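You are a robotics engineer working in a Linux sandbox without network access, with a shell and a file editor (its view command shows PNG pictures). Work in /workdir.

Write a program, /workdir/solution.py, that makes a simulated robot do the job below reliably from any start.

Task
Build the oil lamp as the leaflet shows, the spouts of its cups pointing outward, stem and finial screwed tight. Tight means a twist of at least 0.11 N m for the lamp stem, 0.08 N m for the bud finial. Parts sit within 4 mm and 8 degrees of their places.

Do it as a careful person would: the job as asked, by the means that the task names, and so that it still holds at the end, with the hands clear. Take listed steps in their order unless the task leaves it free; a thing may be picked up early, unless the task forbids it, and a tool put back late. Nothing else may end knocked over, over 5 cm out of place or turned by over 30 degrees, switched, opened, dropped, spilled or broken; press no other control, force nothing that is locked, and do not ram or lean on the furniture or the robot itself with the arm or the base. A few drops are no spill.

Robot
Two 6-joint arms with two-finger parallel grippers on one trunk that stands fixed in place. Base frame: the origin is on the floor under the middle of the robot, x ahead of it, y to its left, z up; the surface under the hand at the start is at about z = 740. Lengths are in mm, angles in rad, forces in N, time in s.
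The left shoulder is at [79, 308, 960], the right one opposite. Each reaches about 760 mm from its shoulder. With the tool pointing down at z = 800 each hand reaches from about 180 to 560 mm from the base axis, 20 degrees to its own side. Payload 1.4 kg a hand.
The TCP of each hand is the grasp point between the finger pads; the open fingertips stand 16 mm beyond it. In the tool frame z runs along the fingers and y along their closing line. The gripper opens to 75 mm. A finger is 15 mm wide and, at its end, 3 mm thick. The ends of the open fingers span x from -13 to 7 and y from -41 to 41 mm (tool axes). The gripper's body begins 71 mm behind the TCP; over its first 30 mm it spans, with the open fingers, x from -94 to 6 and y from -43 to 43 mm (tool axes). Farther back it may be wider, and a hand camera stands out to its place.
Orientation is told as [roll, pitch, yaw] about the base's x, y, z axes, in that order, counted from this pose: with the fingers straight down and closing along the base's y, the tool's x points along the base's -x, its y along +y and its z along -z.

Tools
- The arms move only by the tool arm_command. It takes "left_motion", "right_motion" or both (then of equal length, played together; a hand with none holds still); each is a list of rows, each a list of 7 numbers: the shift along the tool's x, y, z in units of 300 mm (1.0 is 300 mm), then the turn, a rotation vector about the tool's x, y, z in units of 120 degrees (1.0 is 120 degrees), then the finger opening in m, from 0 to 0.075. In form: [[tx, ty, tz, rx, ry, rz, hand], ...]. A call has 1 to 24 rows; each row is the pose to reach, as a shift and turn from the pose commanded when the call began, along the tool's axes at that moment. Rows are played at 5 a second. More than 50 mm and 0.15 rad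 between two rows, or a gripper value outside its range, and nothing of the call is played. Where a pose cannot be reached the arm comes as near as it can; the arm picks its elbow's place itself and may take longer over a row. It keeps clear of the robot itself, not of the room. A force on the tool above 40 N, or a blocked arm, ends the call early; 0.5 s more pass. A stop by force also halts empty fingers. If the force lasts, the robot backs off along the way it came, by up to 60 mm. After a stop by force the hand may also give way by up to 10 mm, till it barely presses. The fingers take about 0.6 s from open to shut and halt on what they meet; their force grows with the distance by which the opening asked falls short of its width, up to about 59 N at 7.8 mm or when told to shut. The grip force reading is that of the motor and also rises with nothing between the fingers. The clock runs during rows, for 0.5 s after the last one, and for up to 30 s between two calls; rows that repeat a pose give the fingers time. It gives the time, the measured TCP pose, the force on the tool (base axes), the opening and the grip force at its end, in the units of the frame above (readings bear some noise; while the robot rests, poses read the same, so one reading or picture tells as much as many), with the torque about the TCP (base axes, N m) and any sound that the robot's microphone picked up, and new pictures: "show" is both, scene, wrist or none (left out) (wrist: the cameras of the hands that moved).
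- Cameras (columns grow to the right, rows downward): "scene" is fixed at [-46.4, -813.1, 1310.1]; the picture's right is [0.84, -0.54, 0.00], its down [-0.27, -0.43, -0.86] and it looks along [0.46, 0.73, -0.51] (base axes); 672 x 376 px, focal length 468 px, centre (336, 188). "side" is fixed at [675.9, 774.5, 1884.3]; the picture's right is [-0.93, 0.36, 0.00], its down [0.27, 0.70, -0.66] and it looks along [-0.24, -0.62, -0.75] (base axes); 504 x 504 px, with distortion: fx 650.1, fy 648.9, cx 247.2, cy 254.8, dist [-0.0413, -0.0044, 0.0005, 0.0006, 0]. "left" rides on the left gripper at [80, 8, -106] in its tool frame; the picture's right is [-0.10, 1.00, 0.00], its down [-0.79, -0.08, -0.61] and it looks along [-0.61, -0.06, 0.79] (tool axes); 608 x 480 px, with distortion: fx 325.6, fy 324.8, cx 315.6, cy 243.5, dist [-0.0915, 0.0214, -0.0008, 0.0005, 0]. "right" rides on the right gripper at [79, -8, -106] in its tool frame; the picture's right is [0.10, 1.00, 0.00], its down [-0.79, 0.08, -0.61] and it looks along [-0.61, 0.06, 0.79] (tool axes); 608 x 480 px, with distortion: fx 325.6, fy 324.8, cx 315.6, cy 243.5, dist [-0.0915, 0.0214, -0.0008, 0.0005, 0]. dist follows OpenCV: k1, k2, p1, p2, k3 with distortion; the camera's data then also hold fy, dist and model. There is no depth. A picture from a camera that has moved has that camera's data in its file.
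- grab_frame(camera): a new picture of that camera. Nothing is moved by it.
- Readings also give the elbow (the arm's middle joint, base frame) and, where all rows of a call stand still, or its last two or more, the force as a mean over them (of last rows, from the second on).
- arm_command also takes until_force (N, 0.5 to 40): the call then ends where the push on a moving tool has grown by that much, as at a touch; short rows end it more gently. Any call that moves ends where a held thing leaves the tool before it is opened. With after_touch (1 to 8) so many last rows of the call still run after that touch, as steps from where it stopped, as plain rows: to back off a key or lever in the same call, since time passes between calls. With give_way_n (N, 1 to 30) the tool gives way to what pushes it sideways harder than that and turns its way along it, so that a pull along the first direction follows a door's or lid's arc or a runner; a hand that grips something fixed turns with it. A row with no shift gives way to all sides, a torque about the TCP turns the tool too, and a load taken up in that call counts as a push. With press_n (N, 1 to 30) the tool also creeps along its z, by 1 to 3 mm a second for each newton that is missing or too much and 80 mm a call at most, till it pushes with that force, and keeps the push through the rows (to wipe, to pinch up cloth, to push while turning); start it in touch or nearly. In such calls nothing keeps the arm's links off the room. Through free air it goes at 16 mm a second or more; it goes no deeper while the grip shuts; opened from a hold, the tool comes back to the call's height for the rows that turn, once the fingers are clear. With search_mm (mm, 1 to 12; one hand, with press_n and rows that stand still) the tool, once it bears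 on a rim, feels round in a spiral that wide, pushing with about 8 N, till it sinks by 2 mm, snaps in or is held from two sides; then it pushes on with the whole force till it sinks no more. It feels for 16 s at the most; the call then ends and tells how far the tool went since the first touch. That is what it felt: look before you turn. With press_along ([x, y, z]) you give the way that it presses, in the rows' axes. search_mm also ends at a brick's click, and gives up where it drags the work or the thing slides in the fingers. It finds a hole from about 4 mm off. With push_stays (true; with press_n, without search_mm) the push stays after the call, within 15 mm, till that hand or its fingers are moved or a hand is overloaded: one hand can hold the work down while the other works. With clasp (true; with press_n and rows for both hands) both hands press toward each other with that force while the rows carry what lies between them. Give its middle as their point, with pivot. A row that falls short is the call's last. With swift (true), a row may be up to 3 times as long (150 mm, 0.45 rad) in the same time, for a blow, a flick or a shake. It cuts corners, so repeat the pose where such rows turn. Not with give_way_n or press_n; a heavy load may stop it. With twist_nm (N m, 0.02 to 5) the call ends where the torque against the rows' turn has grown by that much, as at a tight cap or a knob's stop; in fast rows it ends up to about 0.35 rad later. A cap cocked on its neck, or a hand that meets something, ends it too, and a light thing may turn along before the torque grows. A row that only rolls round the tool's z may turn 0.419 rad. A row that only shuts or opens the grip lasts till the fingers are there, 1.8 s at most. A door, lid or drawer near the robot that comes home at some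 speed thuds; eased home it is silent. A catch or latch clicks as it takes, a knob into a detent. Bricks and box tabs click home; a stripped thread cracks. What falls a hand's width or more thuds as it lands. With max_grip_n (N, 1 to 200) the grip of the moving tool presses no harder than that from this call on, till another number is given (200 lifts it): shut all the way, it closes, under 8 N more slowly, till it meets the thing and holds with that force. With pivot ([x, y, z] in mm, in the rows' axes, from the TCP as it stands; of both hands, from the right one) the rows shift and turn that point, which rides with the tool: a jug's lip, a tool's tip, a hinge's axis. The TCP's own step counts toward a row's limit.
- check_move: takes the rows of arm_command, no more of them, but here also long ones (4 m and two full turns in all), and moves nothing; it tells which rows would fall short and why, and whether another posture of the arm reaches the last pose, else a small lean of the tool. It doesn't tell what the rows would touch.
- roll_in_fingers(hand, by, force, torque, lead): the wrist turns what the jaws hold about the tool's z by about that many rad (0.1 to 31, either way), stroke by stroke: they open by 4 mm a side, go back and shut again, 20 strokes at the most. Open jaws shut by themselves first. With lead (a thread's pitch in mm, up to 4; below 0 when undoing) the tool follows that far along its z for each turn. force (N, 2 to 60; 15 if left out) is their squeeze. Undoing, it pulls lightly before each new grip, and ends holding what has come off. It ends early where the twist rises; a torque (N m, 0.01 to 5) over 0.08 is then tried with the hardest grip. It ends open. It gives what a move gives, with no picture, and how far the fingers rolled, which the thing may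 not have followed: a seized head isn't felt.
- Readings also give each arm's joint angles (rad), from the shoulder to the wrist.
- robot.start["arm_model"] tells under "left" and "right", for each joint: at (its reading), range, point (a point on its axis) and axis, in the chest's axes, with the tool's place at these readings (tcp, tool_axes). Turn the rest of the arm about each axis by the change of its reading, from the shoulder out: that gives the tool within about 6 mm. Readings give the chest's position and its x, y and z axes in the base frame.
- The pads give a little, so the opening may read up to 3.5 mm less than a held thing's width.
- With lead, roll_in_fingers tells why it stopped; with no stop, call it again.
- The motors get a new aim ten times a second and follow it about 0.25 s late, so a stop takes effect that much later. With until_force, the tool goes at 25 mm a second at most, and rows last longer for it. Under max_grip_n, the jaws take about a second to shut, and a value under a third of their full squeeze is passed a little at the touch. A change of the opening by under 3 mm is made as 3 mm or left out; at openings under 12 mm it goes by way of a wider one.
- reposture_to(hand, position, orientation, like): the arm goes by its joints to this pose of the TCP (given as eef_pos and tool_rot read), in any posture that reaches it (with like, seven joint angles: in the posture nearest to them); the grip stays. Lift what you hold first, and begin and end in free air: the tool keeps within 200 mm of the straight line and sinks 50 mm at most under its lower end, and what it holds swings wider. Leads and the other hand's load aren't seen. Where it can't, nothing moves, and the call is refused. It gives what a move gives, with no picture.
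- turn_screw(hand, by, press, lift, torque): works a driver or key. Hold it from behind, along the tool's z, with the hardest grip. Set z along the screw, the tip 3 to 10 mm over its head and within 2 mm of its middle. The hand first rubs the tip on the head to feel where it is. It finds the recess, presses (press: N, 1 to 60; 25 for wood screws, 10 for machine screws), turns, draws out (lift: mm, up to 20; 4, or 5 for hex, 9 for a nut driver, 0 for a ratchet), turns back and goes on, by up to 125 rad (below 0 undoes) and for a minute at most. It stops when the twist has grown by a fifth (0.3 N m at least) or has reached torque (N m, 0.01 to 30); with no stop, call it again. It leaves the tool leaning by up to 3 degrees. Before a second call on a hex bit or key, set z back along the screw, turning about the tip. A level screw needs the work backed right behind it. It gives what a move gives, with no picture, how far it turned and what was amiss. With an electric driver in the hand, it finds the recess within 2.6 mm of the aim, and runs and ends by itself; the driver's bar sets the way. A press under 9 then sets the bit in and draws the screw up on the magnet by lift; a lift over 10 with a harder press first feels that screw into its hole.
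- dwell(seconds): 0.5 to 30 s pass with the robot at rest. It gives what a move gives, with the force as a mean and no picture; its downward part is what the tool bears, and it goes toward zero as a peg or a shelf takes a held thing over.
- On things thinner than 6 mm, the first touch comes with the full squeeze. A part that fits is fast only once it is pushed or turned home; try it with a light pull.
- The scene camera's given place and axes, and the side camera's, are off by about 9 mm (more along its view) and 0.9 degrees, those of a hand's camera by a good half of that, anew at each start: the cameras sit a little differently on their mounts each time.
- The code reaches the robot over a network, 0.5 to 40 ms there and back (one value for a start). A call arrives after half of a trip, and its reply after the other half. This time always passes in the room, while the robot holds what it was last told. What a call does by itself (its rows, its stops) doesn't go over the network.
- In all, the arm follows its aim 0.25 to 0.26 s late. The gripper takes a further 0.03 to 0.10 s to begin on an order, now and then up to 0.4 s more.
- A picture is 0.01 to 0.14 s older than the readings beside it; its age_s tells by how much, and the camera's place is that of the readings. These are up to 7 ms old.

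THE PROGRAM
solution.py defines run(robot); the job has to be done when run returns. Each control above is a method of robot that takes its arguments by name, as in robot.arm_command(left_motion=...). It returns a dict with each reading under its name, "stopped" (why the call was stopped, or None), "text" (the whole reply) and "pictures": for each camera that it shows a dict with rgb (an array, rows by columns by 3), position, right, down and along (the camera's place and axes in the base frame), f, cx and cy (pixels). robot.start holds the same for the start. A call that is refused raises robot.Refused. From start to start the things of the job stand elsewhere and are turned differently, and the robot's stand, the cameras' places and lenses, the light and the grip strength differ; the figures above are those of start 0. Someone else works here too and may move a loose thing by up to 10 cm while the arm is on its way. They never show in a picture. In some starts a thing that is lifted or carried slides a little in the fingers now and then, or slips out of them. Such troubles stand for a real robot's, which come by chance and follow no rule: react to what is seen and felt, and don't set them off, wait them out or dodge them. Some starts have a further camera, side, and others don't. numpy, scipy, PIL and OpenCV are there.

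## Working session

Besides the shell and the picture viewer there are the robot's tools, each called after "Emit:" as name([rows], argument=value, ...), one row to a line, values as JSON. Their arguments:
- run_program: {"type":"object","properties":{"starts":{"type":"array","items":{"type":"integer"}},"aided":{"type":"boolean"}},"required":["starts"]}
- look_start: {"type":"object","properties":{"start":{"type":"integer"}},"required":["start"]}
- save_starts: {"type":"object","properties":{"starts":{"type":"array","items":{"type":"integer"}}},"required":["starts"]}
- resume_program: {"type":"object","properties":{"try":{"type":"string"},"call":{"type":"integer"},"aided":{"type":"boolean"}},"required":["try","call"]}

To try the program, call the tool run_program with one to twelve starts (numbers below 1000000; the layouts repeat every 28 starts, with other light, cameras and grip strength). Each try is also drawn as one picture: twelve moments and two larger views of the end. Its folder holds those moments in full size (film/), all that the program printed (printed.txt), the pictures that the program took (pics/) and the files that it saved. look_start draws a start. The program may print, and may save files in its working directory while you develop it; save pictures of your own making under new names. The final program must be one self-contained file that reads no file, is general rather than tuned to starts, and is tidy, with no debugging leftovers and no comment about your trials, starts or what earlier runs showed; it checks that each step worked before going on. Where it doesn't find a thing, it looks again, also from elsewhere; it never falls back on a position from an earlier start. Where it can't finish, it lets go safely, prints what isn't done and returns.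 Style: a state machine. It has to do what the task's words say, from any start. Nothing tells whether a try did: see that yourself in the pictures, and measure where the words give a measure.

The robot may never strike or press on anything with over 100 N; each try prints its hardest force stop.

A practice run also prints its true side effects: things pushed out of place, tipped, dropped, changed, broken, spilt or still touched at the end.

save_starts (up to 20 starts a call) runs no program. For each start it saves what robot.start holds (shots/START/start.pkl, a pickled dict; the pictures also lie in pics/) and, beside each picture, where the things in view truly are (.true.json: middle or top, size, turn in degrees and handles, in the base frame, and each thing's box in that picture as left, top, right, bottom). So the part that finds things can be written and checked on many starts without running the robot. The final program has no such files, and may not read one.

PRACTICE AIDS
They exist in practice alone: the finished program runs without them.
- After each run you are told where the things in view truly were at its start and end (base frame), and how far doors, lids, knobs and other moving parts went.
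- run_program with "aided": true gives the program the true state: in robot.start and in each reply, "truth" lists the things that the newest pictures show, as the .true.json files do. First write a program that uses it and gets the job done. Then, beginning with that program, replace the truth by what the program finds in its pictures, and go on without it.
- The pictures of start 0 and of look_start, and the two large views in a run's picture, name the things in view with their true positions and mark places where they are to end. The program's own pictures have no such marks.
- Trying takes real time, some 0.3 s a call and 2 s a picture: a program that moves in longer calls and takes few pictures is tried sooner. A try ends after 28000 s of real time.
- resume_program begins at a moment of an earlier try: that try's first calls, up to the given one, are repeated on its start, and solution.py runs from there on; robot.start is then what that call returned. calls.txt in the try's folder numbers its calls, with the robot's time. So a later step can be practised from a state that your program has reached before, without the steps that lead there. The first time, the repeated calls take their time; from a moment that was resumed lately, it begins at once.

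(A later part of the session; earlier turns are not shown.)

```bash
cd /workdir; cat src/25_parts.py src/30_vision.py
```

```text
# ---------------------------------------------------------------------------------------------
# The lamp's parts and the gripper
# ---------------------------------------------------------------------------------------------

TABLE, BOARD = 740.0, 749.0
HUB_TOP, SLOT_RADIUS, STUD_TOP = 78.2, 19.5, 113.0
PEG_AT, PAN_TOP, PEG_TOP = 72.3, 5.6, 14.2
SLOTS = np.arange(5) * 72 * DEG
ON_PEG = shift(PEG_AT, 0, PAN_TOP)

# Sections of a finger: z, front x, back x, thickness, and how far it stands back from the pad.
FINGER = np.array([(-61.85, 6.04, -90, 21.7, 4.2), (-47.1, 6.67, -61.1, 19.4, 2.95), (-10.7, 6.11, -29.75, 6.65, 1.05),
                   (2.77, 6.48, -16.46, 4.95, 0), (16, 6.24, -4.38, 2.77, 0)])


def base_shape():
    body = lathe([(0, 0), (62, 0), (62, 8.9), (21, 26), (12.5, 40), (12.5, 42), (15.8, 45), (15.8, 48), (12, 52),
                  (12, 61.2), (30, 61.2), (30, HUB_TOP), (11, HUB_TOP), (11, 86.8), (3.1, 86.8),
                  (3.1, STUD_TOP), (0, STUD_TOP)], 48)
    mouths = [apply(spin(angle), rectangle(14.85, 25.05, 4.12, HUB_TOP + 0.01)) for angle in SLOTS]
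    return Shape([body], [(mouth[i - 1], mouth[i]) for mouth in mouths for i in range(4)], crease=60)


def arm_shape():
    """The origin is where the tenon meets the shoulder, and x runs out to the peg."""
    bar = ribbon([(-4.7, 4.1), (7.5, 4.1), (10.5, 4.1), (13.6, 3.9), (16.7, 2.9), (19.4, 1), (21.3, -1.3), (23, -4),
                  (24.8, -7), (27.3, -10.7), (30.4, -14.2), (34.2, -17.2), (38.5, -19.1), (43, -20), (47.8, -20.2),
                  (52.5, -19.6), (57, -18.2), (61.2, -16.2), (64.9, -13.3), (68.2, -9.7), (70.6, -5.9),
                  (71.6, -2.5), (71.6, 3.6)], 8.15, 8.15)
    scroll = lathe([(4.2, -4.1), (7.6, -4.1), (7.6, 4.1), (4.2, 4.1), (4.2, -4.1)], 20)
    return Shape([bar, (apply(shift(47.3, 0, -10) @ turn(X * np.pi / 2), scroll[0]), scroll[1]),
                  lathe([(0, 1.6), (5, 1.6), (11, 3.6), (11, PAN_TOP), (0, PAN_TOP)], 24, (PEG_AT, 0, 0)),
                  block(PEG_AT - 3.25, PEG_AT + 3.25, 3.25, PAN_TOP, PEG_TOP), block(-4.7, 4.9, 3.9, -15.5, 0.5)])


def cup_shape():
    """The spout points along x."""
    angles = np.r_[np.arange(-40, 40, 5), np.arange(40, 320, 10)] * DEG
    spout = 7.5 * np.exp(-(wrap(angles) / (17.6 * DEG)) ** 2)
    profile = [(0.01, 0, 0), (10.75, 0, 0), (10.75, 8.2, 0), (20.25, 18.1, 0.36), (21, 27, 1), (19.3, 27, 1),
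               (18.55, 19.1, 0.36), (14, 15, 0), (0.01, 15, 0)]
    return Shape([loft([(r + part * spout)[:, None] * toward(angles) + z * Z for r, z, part in profile])])


def finger_shape(opening):
    points, faces = loft([np.array([[back, 0, z], [front, 0, z], [front, thick, z], [back, min(thick, 6), z]])
                          + Y * (opening / 2 + relief) for z, front, back, thick, relief in FINGER], cap=True)
    return Shape([(points, faces), (points * [1, -1, 1], faces[:, ::-1])], crease=60, brass=False)


BASE, ARM, CUP = base_shape(), arm_shape(), cup_shape()
COLLAR = Shape([lathe([(4.3, 0), (26.5, 0), (26.5, 2.7), (13, 5.4), (12.3, 16), (4.3, 16), (4.3, 0)])])
DISH = Shape([lathe([(3.25, 0), (24, 0), (42, 10.7), (42, 12.6), (25, 2.9), (9.4, 2.9), (9, 24), (3.25, 24),
                     (3.25, 0)], 48)])
STEM = Shape([lathe([(0, 0), (12.9, 0), (12.9, 14.1), (8, 17.7), (11.8, 28), (11.8, 30.3), (6.9, 46.1), (6.8, 51.1),
                     (10.9, 54), (10.9, 57.2), (2.6, 57.2), (2.6, 89.5), (0, 90)], 24)])
FINIAL = Shape([lathe([(0, 0), (11, 0), (11, 10.9), (6.4, 13.2), (6.4, 14.6), (10.8, 22.3), (10.8, 25.2), (0.3, 43),
                       (0, 43)], 24)])
# The room that the finished lamp takes above its foot, however it is turned.
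CROWN = Shape([lathe([(12, 54), (75, 54), (103, 80), (120, 111), (71, 111), (71, 92), (26, 92), (13, 103), (13, 160),
                      (42, 172), (9, 184), (0, 193)])])

# ---------------------------------------------------------------------------------------------
# Matching meshes to pictures
# ---------------------------------------------------------------------------------------------

Fit = namedtuple("Fit", "pose score information count")
Materials = namedtuple("Materials", "felt white metal hidden")


class View:
    """A picture with its camera model and the camera's pose."""

    def __init__(self, picture, pose=None):
        self.rgb = picture["rgb"]
        self.size = np.array(self.rgb.shape[1::-1])
        self.focal = np.array([picture["f"], picture.get("fy", picture["f"])])
        self.middle = np.array([picture["cx"], picture["cy"]]) - 0.5
        self.dist = np.array(picture.get("dist", np.zeros(5)), float)
        axes = Rotation.from_matrix(np.c_[picture["right"], picture["down"], picture["along"]])
        self.given = frame(axes.as_matrix(), picture["position"])
        self.pose = self.given if pose is None else pose
        self.blockers = []
        self.last_row = self.size[1]
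        colour = self.rgb.astype(np.float32)
        soft = cv2.GaussianBlur(colour, (0, 0), 0.7)
        self.red, self.yellow = (np.log((soft[..., k] + 10) / (soft[..., k + 1] + 10)) for k in (0, 1))
        self.light = soft[..., 1]
        yellow = np.minimum(self.yellow + 0.5 * np.clip((self.light - 205) / 30, 0, 1), 0.5)
        self.features = np.dstack([cv2.GaussianBlur(16 * np.sqrt(colour + 8), (0, 0), 0.7), 130 * yellow])

    def pixels(self, local):
        """Pixels of points given in the camera's frame."""
        depth = np.maximum(local[..., 2], 1)
        x, y = local[..., 0] / depth, local[..., 1] / depth
        k1, k2, p1, p2, k3 = self.dist
        r = np.minimum(x * x + y * y, 4)
        gain = 1 + r * (k1 + r * (k2 + r * k3))
        return np.stack([x * gain + 2 * p1 * x * y + p2 * (r + 2 * x * x),
                         y * gain + 2 * p2 * x * y + p1 * (r + 2 * y * y)], -1) * self.focal + self.middle

    def project(self, points):
        return self.pixels(apply(inv(self.pose), points))

    def inside(self, pixels, margin=4):
        return (pixels > margin).all(-1) & (pixels < [self.size[0] - 1 - margin, self.last_row - 1 - margin]).all(-1)

    def on_plane(self, pixels, z):
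        """Where the rays through these pixels meet a level plane."""
        matrix = np.r_[np.c_[np.diag(self.focal), self.middle], [Z]]
        flat = cv2.undistortPoints(np.array(pixels, float).reshape(-1, 1, 2), matrix, self.dist)[:, 0]
        rays = np.c_[flat, np.ones(len(flat))] @ self.pose[:3, :3].T
        return self.pose[:3, 3] + rays * (z - self.pose[2, 3]) / np.minimum(rays[:, 2:], -0.02)

    def silhouette(self, shapes):
        """Mask of the pixels that these (shape, pose) cover."""
        mask = np.zeros(self.light.shape, np.uint8)
        for shape, pose in shapes:
            local = apply(inv(self.pose) @ pose, shape.points)
            facing = shape.normals @ apply(inv(pose), self.pose[:3, 3]) > shape.levels
            faces = shape.faces[facing & (local[shape.faces, 2] > 20).all(1)]
            for corners in np.round(4 * self.pixels(local)).clip(-1e5, 1e5).astype(np.int32)[faces]:
                cv2.fillConvexPoly(mask, corners, 1, shift=2)
        return mask > 0

    def materials(self):
        felt = (self.red > 0.27) & (self.yellow < 0.1) & (self.light > 35)
        yellow = self.yellow - (np.median(self.yellow[felt]) + 0.02 if felt.sum() > 5000 else 0)
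        hidden = grown(self.silhouette(self.blockers), 4)
        hidden[self.last_row:] = True
        white = (self.light > 150) & (yellow < 0.13) & (self.red < 0.13)
        brass = ((yellow > 0.33) | (yellow - self.red > 0.15) & (yellow > 0.2)) & (self.light > 40)
        metal = grown(grown(brass | (self.light > 190) & (self.red < 0.1), 2), -2)
        return Materials(*(mask & ~hidden for mask in (felt, white, metal)), hidden)

    def ground_of(self, mask, z, stride=3):
        """Points on a level plane that the mask's pixels show."""
        pixels = np.argwhere(mask[::stride, ::stride])[:, ::-1] * stride
        return self.on_plane(pixels, z) if len(pixels) else np.zeros((0, 3))

    def sample(self, mask, points):
        """The mask's values where these points show; False outside the picture."""
        pixels = self.project(points)
        columns, rows = np.round(pixels.clip(0, self.size - 1)).astype(int).T
        return mask[rows, columns] & self.inside(pixels)


def grown(mask, pixels):
    disc = cv2.getStructuringElement(cv2.MORPH_ELLIPSE, (2 * abs(pixels) + 1,) * 2)
    return (cv2.dilate if pixels > 0 else cv2.erode)(mask.astype(np.uint8), disc) > 0


def blobs(mask, least):
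    """The mask's connected pieces of at least so many pixels, the largest first."""
    _, labels, stats, _ = cv2.connectedComponentsWithStats(mask.astype(np.uint8))
    return [labels == k + 1 for k in np.argsort(-stats[1:, 4]) if stats[k + 1, 4] >= least]


class Contour:
    """The edges that a view should show of a shape, or of a rigid group of (shape, pose), and those it does show."""

    def __init__(self, view, body, pose, others=(), spacing=3):
        self.view, self.local = view, inv(view.pose) @ pose
        members = [(body, np.eye(4))] if isinstance(body, Shape) else body
        eye = inv(self.local)[:3, 3]
        outlines = [(place, *shape.outline(apply(inv(place), eye), spacing / view.focal[0])) for shape, place in members]
        points = np.concatenate([apply(place, points) for place, points, _, _ in outlines])
        along = np.concatenate([along @ place[:3, :3].T for place, _, along, _ in outlines])
        outward = np.concatenate([outward @ place[:3, :3].T for place, _, _, outward in outlines])
        seen = apply(self.local, points)
        keep = (seen[:, 2] > 20) & view.inside(view.pixels(seen))
        for shape, place in [*members, *((other, inv(pose) @ place) for other, place in [*view.blockers, *others])]:
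            back = inv(place)
            keep[keep] = ~shape.hides(apply(back, eye), apply(back, points[keep]))
        if len(members) == 1: self.src = (members[0][0].src[0][keep], members[0][0].src[1][keep])  #DEV
        self.points, self.seen = points[keep], seen[keep]
        self.pixels = view.pixels(self.seen)
        self.normals = unit(self.motion(along[keep])) @ [[0, -1], [1, 0]]
        side = (self.motion(outward[keep]) * self.normals).sum(1)
        self.normals[side < 0] *= -1
        self.rim = (side != 0) & members[0][0].brass

    def __len__(self):
        return len(self.points)

    def motion(self, directions):
        return (self.view.pixels(self.seen + 0.01 * directions @ self.local[:3, :3].T) - self.pixels) / 0.01

    def jacobian(self):
        """Pixels across the edge for each unit of a small step of the shape."""
        slide = np.stack([(self.motion(axis) * self.normals).sum(1) for axis in (X, Y, Z)], 1)
        return np.c_[slide, np.cross(self.points, slide)]

    def edges(self, reach):
        """Offsets and weights of the picture's edges across the contour; brass ending counts most."""
        offsets = np.arange(-reach - 0.5, reach + 0.75, 0.5)
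        grid = self.pixels[:, None] + offsets[:, None] * self.normals[:, None]
        sideways = (self.normals @ [[0, 1], [-1, 0]])[:, None]
        values = sum(cv2.remap(self.view.features, (grid + k * sideways).astype(np.float32), None,
                               cv2.INTER_LINEAR, borderMode=cv2.BORDER_REPLICATE) for k in (-1.2, 0, 1.2)) / 3
        slope = values[:, 2:] - values[:, :-2]
        fading = np.maximum(-slope[..., 3], 0) * self.rim[:, None]
        strength = np.hypot(norm(slope[..., :3]), fading)
        a, b, c, fading = strength[:, :-2], strength[:, 1:-1], strength[:, 2:], fading[:, 1:-1]
        peak = (b > a) & (b >= c)
        offsets = offsets[2:-2] + 0.25 * peak * (a - c) / np.minimum(a - 2 * b + c, -1e-6)
        plain = np.where(self.rim[:, None], 0.6, 1)
        weights = peak * b * b / (b * b + 100) * (plain + (1 - plain) * fading ** 2 / (fading ** 2 + 64))
        best = np.argsort(-weights, 1)[:, :max(4, int(0.8 * reach))]
        return np.take_along_axis(offsets, best, 1), np.take_along_axis(weights, best, 1)


def nearest_edges(offsets, weights, guess, blur):
    """Expected offset of each contour point, and how far it can be trusted."""
    likely = weights * np.exp(-0.5 * ((offsets - guess[:, None]) / blur) ** 2)
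    total = likely.sum(1)
    trust = total / (total + 0.15) * np.minimum(2 * likely.max(1) + 0.2, 1)
    return (likely * offsets).sum(1) / (total + 1e-9), 0.3 * trust / blur ** 2


def agreement(offsets, weights, guess=0, blur=0.8):
    return (weights * np.exp(-0.5 * ((offsets - np.reshape(guess, (-1, 1))) / blur) ** 2)).max(1)


def search(contour, modes):
    """Best mix of the modes for a contour, by a swarm that narrows step by step."""
    effect = contour.jacobian() @ modes
    reach = float(np.clip(np.ceil(2.5 * norm(effect).max()), 5, 45))
    offsets, weights = (part.astype(np.float32) for part in contour.edges(reach))
    grid = np.arange(-reach, reach + 0.1, 0.25, dtype=np.float32)
    rows = np.arange(len(effect), dtype=np.int32) * len(grid)
    size = modes.shape[1]
    shake = np.linalg.cholesky(np.linalg.inv(effect.T @ effect / len(effect) + 4 * np.eye(size)))
    swarm = RNG.normal(size=(min(3000, 40 * 3 ** size), size))
    for blur, keep, children in ((2.0, 80, 10), (1.4, 50, 10), (1.0, 25, 14), (0.8, 8, 25), (0.7, 1, 0)):
        table = (weights[..., None] * np.exp(-0.5 * ((offsets[..., None] - grid) / blur) ** 2)).max(1)
        table[:, [0, -1]] = 0
        for spread in (0.5, 0.35):
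            moved = swarm.astype(np.float32) @ effect.T.astype(np.float32)
            cells = np.clip((moved + reach) * 4 + 0.5, 0, len(grid) - 1).astype(np.int32) + rows
            merit = table.ravel()[cells].mean(1) - 0.004 * (swarm ** 2).sum(1)
            swarm = swarm[np.argsort(-merit)[:keep]]
            jitter = RNG.normal(size=(len(swarm) * children, size)) @ shake.T * blur * spread
            swarm = np.concatenate([swarm, np.repeat(swarm, children, 0) + jitter])
    return swarm[0]


def fit(view, body, guess, modes, others=(), searches=1):
    """Pose of a body near a guess, where modes (see freedom) tell how far off the guess may be."""
    mix = np.zeros(modes.shape[1])
    for attempt in range(searches):
        contour = Contour(view, body, guess @ nudge(modes @ mix), others, 4)
        if len(contour) >= 10:
            mix += search(contour, modes / 2 ** attempt) / 2 ** attempt
    for blur in (1.2, 0.9, 0.7):
        contour = Contour(view, body, guess @ nudge(modes @ mix), others)
        if len(contour) < 10:
            return Fit(guess, 0.0, np.zeros((6, 6)), 0)
        offsets, weights = contour.edges(4)
        jacobian = contour.jacobian()
        effect, change = jacobian @ modes, np.zeros(len(mix))
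        for _ in range(6):
            wanted, trust = nearest_edges(offsets, weights, effect @ change, blur)
            change = np.linalg.solve((effect.T * trust) @ effect + np.eye(len(mix)), effect.T @ (trust * wanted) - mix)
        mix += change
    score = agreement(offsets, weights, effect @ change).mean()
    return Fit(guess @ nudge(modes @ mix), score, (jacobian.T * trust) @ jacobian, len(contour))



def overlay(view, points, spacing, poses, evidence, blob):
    """Slides the outline of points, in each pose, to where it covers the most evidence round a blob.

    Gives the poses, moved level, and the evidence that each covers.
    """
    middles = apply(poses, points.mean(0))
    cell = 1.25 * spacing * view.focal[0] / apply(inv(view.pose), middles[0])[2]
    pixels, centres = view.project(apply(poses, points)), view.project(middles)
    reach = int(abs(pixels - centres[:, None]).max() / cell) + 1
    field = np.pad(cv2.resize(evidence, None, fx=1 / cell, fy=1 / cell, interpolation=cv2.INTER_AREA), reach + 2)
    left, top, width, height = (np.array(cv2.boundingRect(blob.astype(np.uint8))) / cell).astype(int)
    field = field[top:top + height + 2 * reach + 5, left:left + width + 2 * reach + 5]
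    moved, merits = [], []
    for pose, middle, cells in zip(poses, middles, np.round((pixels - centres[:, None]) / cell).astype(int) + reach):
        outline = np.zeros((2 * reach + 1,) * 2, np.float32)
        outline[cells[:, 1], cells[:, 0]] = 1
        _, merit, _, place = cv2.minMaxLoc(cv2.matchTemplate(field, outline, cv2.TM_CCORR))
        moved.append(shift(view.on_plane((np.add(place, [left, top]) - 1.5) * cell, middle[2])[0] - middle) @ pose)
        merits.append(merit * cell ** 2)
    return np.array(moved), np.array(merits)
```

```bash
cd /workdir; cat src/40_hand.py src/50_bench.py
```

```text
# ---------------------------------------------------------------------------------------------
# One arm: kinematics, calibration and moves
# ---------------------------------------------------------------------------------------------

OPEN = 75.0


class Kinematics:
    """Forward and closed-form inverse kinematics of the six moving joints."""

    def __init__(self, model, chest):
        moving = np.flatnonzero(np.diff(model["range"])[:, 0] > 0)
        self.at, self.range = np.array(model["at"])[moving], np.array(model["range"])[moving]
        self.points, self.axes = np.array(model["point"])[moving] + chest, unit(np.array(model["axis"])[moving])
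        self.home = frame(Rotation.from_matrix(np.transpose(model["tool_axes"])).as_matrix(), model["tcp"] + chest)
        along = np.linalg.lstsq(np.c_[self.axes[4], -self.axes[5]], self.points[5] - self.points[4], rcond=None)[0]
        wrist = self.points[4] + along[0] * self.axes[4]
        self.wrist = apply(inv(self.home), wrist)
        self.offset = norm((self.points[1] - self.points[0])[:2])
        self.links = norm(np.diff(np.r_[self.points[1:4], [wrist]], axis=0))
        at_home = self.angles(self.home)[0]
        self.sense = np.sign(np.diag(wrap(self.angles(self.forward(self.at + 0.02 * np.eye(6)))[0] - at_home)))
        self.zero = self.at - self.sense * at_home

    def chain(self, joints):
        """How each link has moved from home."""
        moves = [np.eye(4)]
        for point, axis, angle in zip(self.points, self.axes, np.moveaxis(joints - self.at, -1, 0)):
            moves.append(moves[-1] @ turn(np.multiply.outer(angle, axis), point))
        return moves[1:]

    def forward(self, joints):
        return self.chain(joints)[-1] @ self.home

    def jacobian(self, joints):
        """Small step of the tool, in its own frame, for each joint's turn."""
        return step_of(inv(self.forward(joints)) @ self.forward(joints + 1e-5 * np.eye(6))).T / 1e-5

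    def weight(self, joints):
        """Rough torque of gravity on each joint, in N m."""
        moves = self.chain(joints)
        middles = [self.points[0], self.points[1:3].mean(0), self.points[2:4].mean(0), self.points[4], self.points[5],
                   apply(self.home, [-40, 0, -95])]
        masses = [0, 1.5, 1.0, 0.45, 0.4, 0.7]
        return np.stack([sum(np.cross(apply(moves[k], middles[k]) - apply(moves[j], self.points[j]),
                                      -9.81e-3 * masses[k] * Z) * (moves[j][..., :3, :3] @ self.axes[j])
                             for k in range(j, 6)).sum(-1) for j in range(6)], -1)

    def angles(self, tool):
        upper, fore, short = self.links
        wrist = apply(tool, self.wrist) - [*self.points[0, :2], self.points[1, 2]]
        azimuth = heading(wrist)
        out, side = toward(azimuth), toward(azimuth + np.pi / 2)
        pitch = np.arctan2(tool[..., 2, 2], (tool[..., :3, 2] * out).sum(-1))
        far = norm(wrist[..., :2]) - self.offset - short * np.cos(pitch)
        high = wrist[..., 2] - short * np.sin(pitch)
        span = np.hypot(far, high)
        elbow = np.arccos(np.clip((span ** 2 - upper ** 2 - fore ** 2) / (2 * upper * fore), -1, 1))
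        shoulder = np.arctan2(high, far) + np.arctan2(fore * np.sin(elbow), upper + fore * np.cos(elbow))
        top = np.multiply.outer(np.cos(pitch), Z) - np.sin(pitch)[..., None] * out
        roll = np.arctan2((top * tool[..., :3, 1]).sum(-1), -(top * tool[..., :3, 0]).sum(-1))
        swing = np.arcsin(np.clip((tool[..., :3, 2] * side).sum(-1), -1, 1))
        return np.stack([azimuth, shoulder, elbow, wrap(shoulder - elbow - pitch), swing, roll], -1), upper + fore - span

    def inverse(self, tool):
        """Joints for a tool pose, and how far they stay from their limits (below 0: out of reach)."""
        angles, slack = self.angles(tool)
        joints = self.zero + self.sense * angles
        room = np.minimum(joints - self.range[:, 0], self.range[:, 1] - joints).min(-1)
        return joints, np.minimum(room, slack / 100)


class Interrupted(Exception):
    """A step did not go as planned."""


class Stopped(Interrupted):
    """The robot ended a move early."""


class Hand:
    """An arm with its gripper and camera. Poses are true ones, as far as the calibration knows."""

    def __init__(self, robot, name):
        self.robot, self.name, self.reply = robot, name, robot.start
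        self.kinematics = Kinematics(robot.start["arm_model"][name], np.array(robot.start["chest position"]))
        self.shoulder = self.kinematics.points[0] * [1, 1, 0]
        self.given_mount = inv(self.read_pose()) @ View(robot.start["pictures"][name]).given
        self.errors = np.zeros(16)
        self.lags = np.array([[-7, -21, -13, -10, -8, -9], [6, 14, 7, 8, 8, 9]]) / 1000
        self.aim = self.joints
        self.synced = False
        self.asked = OPEN
        self.part = self.held = self.width = None

    # Calibration: joint zeros (6), the camera's seat (6) and the sag of joints 2 to 5 (4).

    def deviation(self, joints, errors=None):
        errors = self.errors if errors is None else errors
        return errors[:6] + np.r_[0, errors[12:], 0] * self.kinematics.weight(joints)

    def mount(self, errors=None):
        return self.given_mount @ nudge((self.errors if errors is None else errors)[6:12])

    def tool_at(self, joints, errors=None):
        return self.kinematics.forward(joints + self.deviation(joints, errors))

    def joints_for(self, tool):
        joints, room = self.kinematics.inverse(tool)
        joints = joints - self.deviation(joints)
        limits = self.kinematics.range
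        return joints, np.minimum(room, np.minimum(joints - limits[:, 0], limits[:, 1] - joints).min(-1))

    def strain(self, tools):
        """Cost of tool poses near the joints' limits or the robot's stand; infinite beyond them."""
        room = self.joints_for(tools)[1]
        balls = apply(tools, [[0, 0, 0], [-20, 0, -45], [-44, 0, -90], [-44, 0, -166], [-44, 0, -230], [87, 0, -116]])
        over = balls[..., [0, 2]] - [174, 880]
        stand = norm(np.maximum(over, 0)) + np.minimum(over.max(-1), 0)
        shoulder = np.hypot(norm((balls - self.shoulder)[..., :2]), np.maximum(balls[..., 2] - 993, 0)) - 70
        gap = (np.minimum(stand, shoulder) - [7, 35, 50, 24, 5, -8]).min(-1)
        cost = np.maximum(1 - room / 0.25, 0) ** 2 + 2 * np.maximum(1 - gap / 35, 0) ** 2
        return np.where((room > 0.03) & (gap > 0), cost, np.inf)

    # Readings

    def reading(self, what):
        return self.reply[f"{self.name}_{what}"]

    def read_pose(self):
        return frame(Rotation.from_euler("xyz", self.reading("tool_rot")).as_matrix(), self.reading("eef_pos")) @ DOWN

    @property
    def joints(self):
        return self.kinematics.inverse(self.read_pose())[0]

    @property
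    def tool(self):
        return self.tool_at(self.joints)

    def look(self):
        return self.view_of(self.robot.grab_frame(camera=self.name)["pictures"][self.name])

    def view_of(self, picture):
        view = View(picture)
        view.joints = self.kinematics.inverse(view.given @ inv(self.given_mount))[0]
        view.hand, view.opening, view.last_row = self, self.reading("opening"), 345
        self.locate(view)
        return view

    def locate(self, view):
        view.tool = self.tool_at(view.joints)
        view.pose = view.tool @ self.mount()
        view.blockers = [(finger_shape(view.opening), view.tool)]

    # Moves

    def command(self, steps, **options):
        """Plays small steps (n x 6) from the commanded pose."""
        rows = np.c_[steps / np.repeat([300, 120 * DEG], 3), np.full(len(steps), self.asked / 1000)]
        self.reply = self.robot.arm_command(**{self.name + "_motion": rows.tolist()}, **options)
        trouble = self.reply["stopped"] or next((key for key in self.reply if "out of reach" in key), None)
        self.synced &= not trouble
        return trouble

    def sync(self):
        """Makes the commanded pose known again; needs free air."""
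        if not self.synced:
            pose = self.read_pose()
            self.aim = self.joints
            self.reply = self.robot.reposture_to(
                hand=self.name, position=pose[:3, 3].tolist(),
                orientation=Rotation.from_matrix((pose @ DOWN)[:3, :3]).as_euler("xyz").tolist(),
                like=list(self.reading("joint angles")))
            self.synced = True

    def play(self, aims, hold=1, **options):
        """Leads the motors through these joint angles."""
        aims = np.r_[aims, np.tile(aims[-1], (hold, 1))]
        for first in range(0, len(aims), 24):
            part = aims[first:first + 24]
            steps = step_of(inv(self.kinematics.forward(self.aim)) @ self.kinematics.forward(part))
            trouble = self.command(steps, **options)
            self.aim = part[-1] if not trouble else self.joints
            if trouble:
                raise Stopped(trouble)

    def follow(self, path, pace=40.0, hold=1, **options):
        """Runs along joint angles, with the aim ahead of each joint by what its friction takes."""
        path = np.r_[[self.joints], path]
        lead, aims = self.aim - path[0], [self.aim]
        for before, after in zip(path, path[1:]):
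            lead = np.clip(lead + 4 * (after - before), *self.lags)
            goal = np.clip(after + lead, *(self.kinematics.range + [0.01, -0.01]).T)
            between = np.linspace(aims[-1], goal, 9)
            poses = self.kinematics.forward(between)
            steps = step_of(inv(poses[:-1]) @ poses[1:])
            count = 8 * max(norm(steps[:, :3]).max() / pace, norm(steps[:, 3:]).max() / 0.14)
            aims += list(np.linspace(aims[-1], goal, int(count) + 2)[1:])
        self.play(np.array(aims[1:]), hold, **options)
        with open("moves.pkl", "ab") as f: __import__("pickle").dump((self.name, path, np.array(aims), self.joints, hold, self.part and self.part.kind.name), f)  #DEV
        return lead

    def line(self, tool, pace=15.0, hold=1, touching=False):
        """Moves the tool straight to a pose; in free air it learns how far the joints lag."""
        start, before = self.tool, self.joints
        step = step_of(inv(start) @ tool)
        count = int(max(norm(step[:3]) / pace, norm(step[3:]) / 0.12)) + 1
        joints, room = self.joints_for(start @ nudge(np.linspace(0, 1, count + 1)[1:, None] * step))
        if room.min() < -0.005:
            raise Interrupted("out of reach")
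        lead = self.follow(joints, 45.0, hold)
        if not touching:
            learnt = (self.lags == lead) & (abs(self.joints - before) > 0.008)
            self.lags += 0.4 * learnt * np.clip(self.aim - self.joints - lead, -0.008, 0.008)

    def relax(self):
        """Stops pushing."""
        self.play((self.joints + self.lags.mean(0))[None])

    def grip(self, opening, **options):
        self.asked = float(np.clip(opening, 0, OPEN))
        self.command(np.zeros((2, 6)), **options)
        return self.reading("opening")


def calibrate(hands, sightings, fingers, places):
    """Fits the hands' errors and the base's places (x, y, turn) to what the cameras saw.

    A sighting is (hand, place's index, joints, base in the camera's frame, whitening matrix);
    fingers holds (hand, tool in the camera's frame, whitening matrix).
    """
    spread = np.r_[np.array([0.7, 1, 1, 1.2, 1, 3]) * DEG, 4, 4, 6, [0.5 * DEG] * 3, np.array([0.05, 0.1, 0.3, 0.3]) * DEG]
    seen = [[np.array(column) for column in zip(*(s[1:] for s in sightings if s[0] is hand))] for hand in hands]

    def misfit(values):
        errors, spots = values[:16 * len(hands)].reshape(-1, 16) * spread, values[16 * len(hands):].reshape(-1, 3)
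        bases = standing(spots)
        parts = [values[:16 * len(hands)], (spots - np.reshape(places, (-1, 3))).ravel() * 0.01]
        for hand, error, data in zip(hands, errors, seen):
            parts += [white @ step_of(inv(local) @ inv(hand.mount(error))) for who, local, white in fingers if who is hand]
            if data:
                index, joints, local, white = data
                off = step_of(inv(local) @ inv(hand.tool_at(joints, error) @ hand.mount(error)) @ bases[index])
                off = (white @ off[..., None])[..., 0]
                parts.append((off / (1 + (norm(off)[:, None] / 5) ** 2) ** 0.25).ravel())
        return np.concatenate(parts)

    start = np.r_[np.ravel([hand.errors / spread for hand in hands]), np.ravel(places)]
    values = least_squares(misfit, start, x_scale="jac", max_nfev=8).x
    for hand, errors in zip(hands, values[:16 * len(hands)].reshape(-1, 16)):
        hand.errors = errors * spread
    return list(values[16 * len(hands):].reshape(-1, 3))


def whitening(information, slack):
    """Matrix that scales a fit's error to unit size, allowing for slack (modes) besides the picture's noise."""
    covariance = np.linalg.inv(information + 1e-6 * np.eye(6)) * 4 + slack @ slack.T
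    return np.linalg.cholesky(np.linalg.inv(covariance)).T



# ---------------------------------------------------------------------------------------------
# What stands where, and how a hand keeps clear of it
# ---------------------------------------------------------------------------------------------

BOARD_HALF = np.array([160.0, 370.0])
LEAFLET_WIDTH, LEAFLET_LEAN = 430.0, 24 * DEG
RACK = Shape([block(-13, 13, 101, 0, 36)], brass=False), shift(0, 250, 0)
RACK_SEATS = [shift(-1, 166 + 42 * k, 36) @ turn(2 * DEG * Y) for k in range(5)]


class Part:
    """A part with its pose: in the base frame while it is loose, in the lamp's once it has a seat."""

    def __init__(self, kind, pose, merit=0.0):
        self.kind, self.pose, self.merit = kind, pose, merit
        self.seat, self.tight = None, False

    @property
    def middle(self):
        return apply(self.pose, self.kind.shape.centre)


class Bench:
    """The board with its rack, the leaflet, the lamp and the loose parts."""

    def __init__(self):
        self.board = self.lamp = self.leaflet = self.site = None
        self.fitted, self.loose = [], []

    def turned(self, angle):
        """The bench as it would be with the lamp turned."""
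        other = copy.copy(self)
        other.lamp = Part(BASES, self.lamp.pose @ spin(angle))
        return other

    def on_board(self, points, margin=0):
        return (abs(apply(inv(self.board), points)[..., :2]) < BOARD_HALF - margin).all(-1)

    def floor(self, points):
        return BOARD if self.board is None else np.where(self.on_board(points, -2), BOARD, TABLE)

    def pose_of(self, part):
        return self.lamp.pose @ part.pose if part in self.fitted else part.pose

    def fitted_of(self, kind):
        return {part.seat: part for part in self.fitted if part.kind is kind}

    def free_seats(self, kind):
        return [seat for seat in range(kind.count) if seat not in self.fitted_of(kind)]

    def bearer(self, kind, seat):
        """The arm that bears a cup's seat."""
        return self.fitted_of(ARMS).get(seat) if kind is CUPS else None

    def seat_pose(self, kind, seat):
        arm = self.bearer(kind, seat)
        return self.lamp.pose @ (arm.pose @ ON_PEG if arm else kind.seats[seat])

    def lamp_body(self, *without):
        return [(BASE, np.eye(4))] + [(part.kind.shape, part.pose) for part in self.fitted if part not in without]

    def lamp_shapes(self, *without):
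        shown = self.lamp and self.lamp not in without
        return [(shape, self.lamp.pose @ pose) for shape, pose in self.lamp_body(*without)] if shown else []

    def furniture(self):
        rack = [] if self.board is None else [(RACK[0], self.board @ RACK[1])]
        return rack + [self.leaflet] * bool(self.leaflet)

    def shapes(self, *without):
        return self.furniture() + self.lamp_shapes(*without) + [
            (part.kind.shape, part.pose) for part in self.loose if part not in without]

    def reserved(self):
        """Shapes that fill the lamp's way to its site, and the room that it will take there."""
        way = np.linspace(self.site, self.lamp.pose[:3, 3], int(norm(self.site - self.lamp.pose[:3, 3]) / 35) + 1, endpoint=False)
        return [(CROWN, shift(self.site))] + [(BASE, shift(spot)) for spot in way]

    def obstacles(self, *without, later=False):
        shapes = self.shapes(*without) + (self.reserved() if later else [])
        return Obstacles(np.concatenate([np.zeros((1, 3)), *(apply(pose, shape.skin) for shape, pose in shapes)]), self.floor)


class Obstacles:
    def __init__(self, points, floor):
        self.tree, self.floor = cKDTree(points), floor

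    def clearance(self, poses, balls, enough=25):
        """Least gap between balls that ride with each pose and anything else."""
        centres = apply(poses.reshape(-1, 4, 4), balls[:, :3])
        gaps = centres[..., 2] - self.floor(centres)
        for group in (balls[:, 3] < 12, balls[:, 3] >= 12):
            if group.any():
                near = self.tree.query(centres[:, group], distance_upper_bound=balls[group, 3].max() + enough)[0]
                gaps[:, group] = np.minimum(gaps[:, group], near)
        return np.minimum((gaps - balls[:, 3]).min(1), enough).reshape(poses.shape[:-2])


def hand_balls(hand):
    """Balls that fill a hand and the part that it holds."""
    balls = gripper_balls(hand.reading("opening") if hand.part else max(hand.asked, hand.reading("opening")))
    if hand.part:
        load = hand.part.kind.balls
        balls = np.r_[balls, np.c_[apply(hand.held, load[:, :3]), load[:, 3]]]
    return balls


def effort(hand, tools, openings, obstacles, lift=30):
    """Cost of working at these tool poses, which are reached from behind and left upward."""
    shape = tools.shape[:-2]
    tools, openings = tools.reshape(-1, 4, 4), np.broadcast_to(np.minimum(openings, OPEN), shape).ravel()
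    slant = abs(tools[:, 2, 1])
    costs = np.where((slant < 0.45) & (tools[:, 2, 2] < -0.5), (slant / 0.2) ** 2, np.inf)
    for poses, weight in ((tools, 1), (tools @ shift(0, 0, -40), 0.3), (shift(0, 0, lift) @ tools, 0.3)):
        left = np.isfinite(costs)
        if left.any():
            costs[left] += weight * hand.strain(poses[left])
    for opening in np.unique(openings):
        balls = gripper_balls(opening)
        for poses, group, wanted in ((tools, balls[:, 2] >= -10, 3), (tools, balls[:, 2] < -10, 12),
                                     (tools @ shift(0, 0, -30), slice(None), 8)):
            left = np.isfinite(costs) & (openings == opening)
            if left.any():
                gaps = obstacles.clearance(poses[left], balls[group], wanted)
                costs[left] += np.where(gaps > -3, 2 * (1 - gaps / wanted) ** 2, np.inf)
    return costs.reshape(shape)


def route(hand, goal, obstacles):
    """Joint angles that lead to a tool pose round the obstacles, by way of raised and drawn-in poses."""
    balls = hand_balls(hand)
    ends = np.array([hand.tool, goal])

    def ways(pose):
        inward = unit((hand.shoulder - pose[:3, 3]) * [1, 1, 0])
        poses = shift(np.array([up * Z + back * inward for up in (0, 25, 55, 100, 150, 210)
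                                for back in (0, 50, 110, 180, -60)])) @ pose
        return hand.joints_for(poses[np.r_[True, np.isfinite(hand.strain(poses[1:]))]])[0]

    def length(a, b):
        return norm((a - b) * [400, 400, 300, 150, 100, 30])

    leaving, coming = ways(ends[0]), ways(ends[1])
    at_ends = obstacles.clearance(ends, balls)

    @functools.cache
    def free(a, b, margin):
        tools = hand.tool_at(np.linspace(a, b, int(length(np.array(a), b) / 12) + 3))
        away = norm(apply(tools, balls[::12, :3])[:, None] - apply(ends, balls[::12, :3])).max(-1)
        wanted = np.minimum(margin, (at_ends - 2 + 0.25 * away).min(1))
        return (np.isfinite(hand.strain(tools)) | (away.min(1) < 25)).all() and (
            obstacles.clearance(tools, balls) >= wanted).all()

    total = length(leaving[0], leaving)[:, None] + length(leaving[:, None], coming) + length(coming, coming[0])
    for margin in (22, 12):
        for i, j in zip(*np.unravel_index(np.argsort(total, None, kind="stable"), total.shape)):
            start, first, second, end = map(tuple, (leaving[0], leaving[i], coming[j], coming[0]))
            if free(start, first, margin) and free(second, end, margin) and free(first, second, margin):
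                return np.array([first] * (2 * int(i > 0)) + [second] * (2 * int(j > 0)) + [end])
    __import__("pickle").dump((hand.name, hand.errors, ends, balls, obstacles.tree.data), open("noway.pkl", "wb"))  #DEV
    raise Interrupted("no free way for the arm")
```

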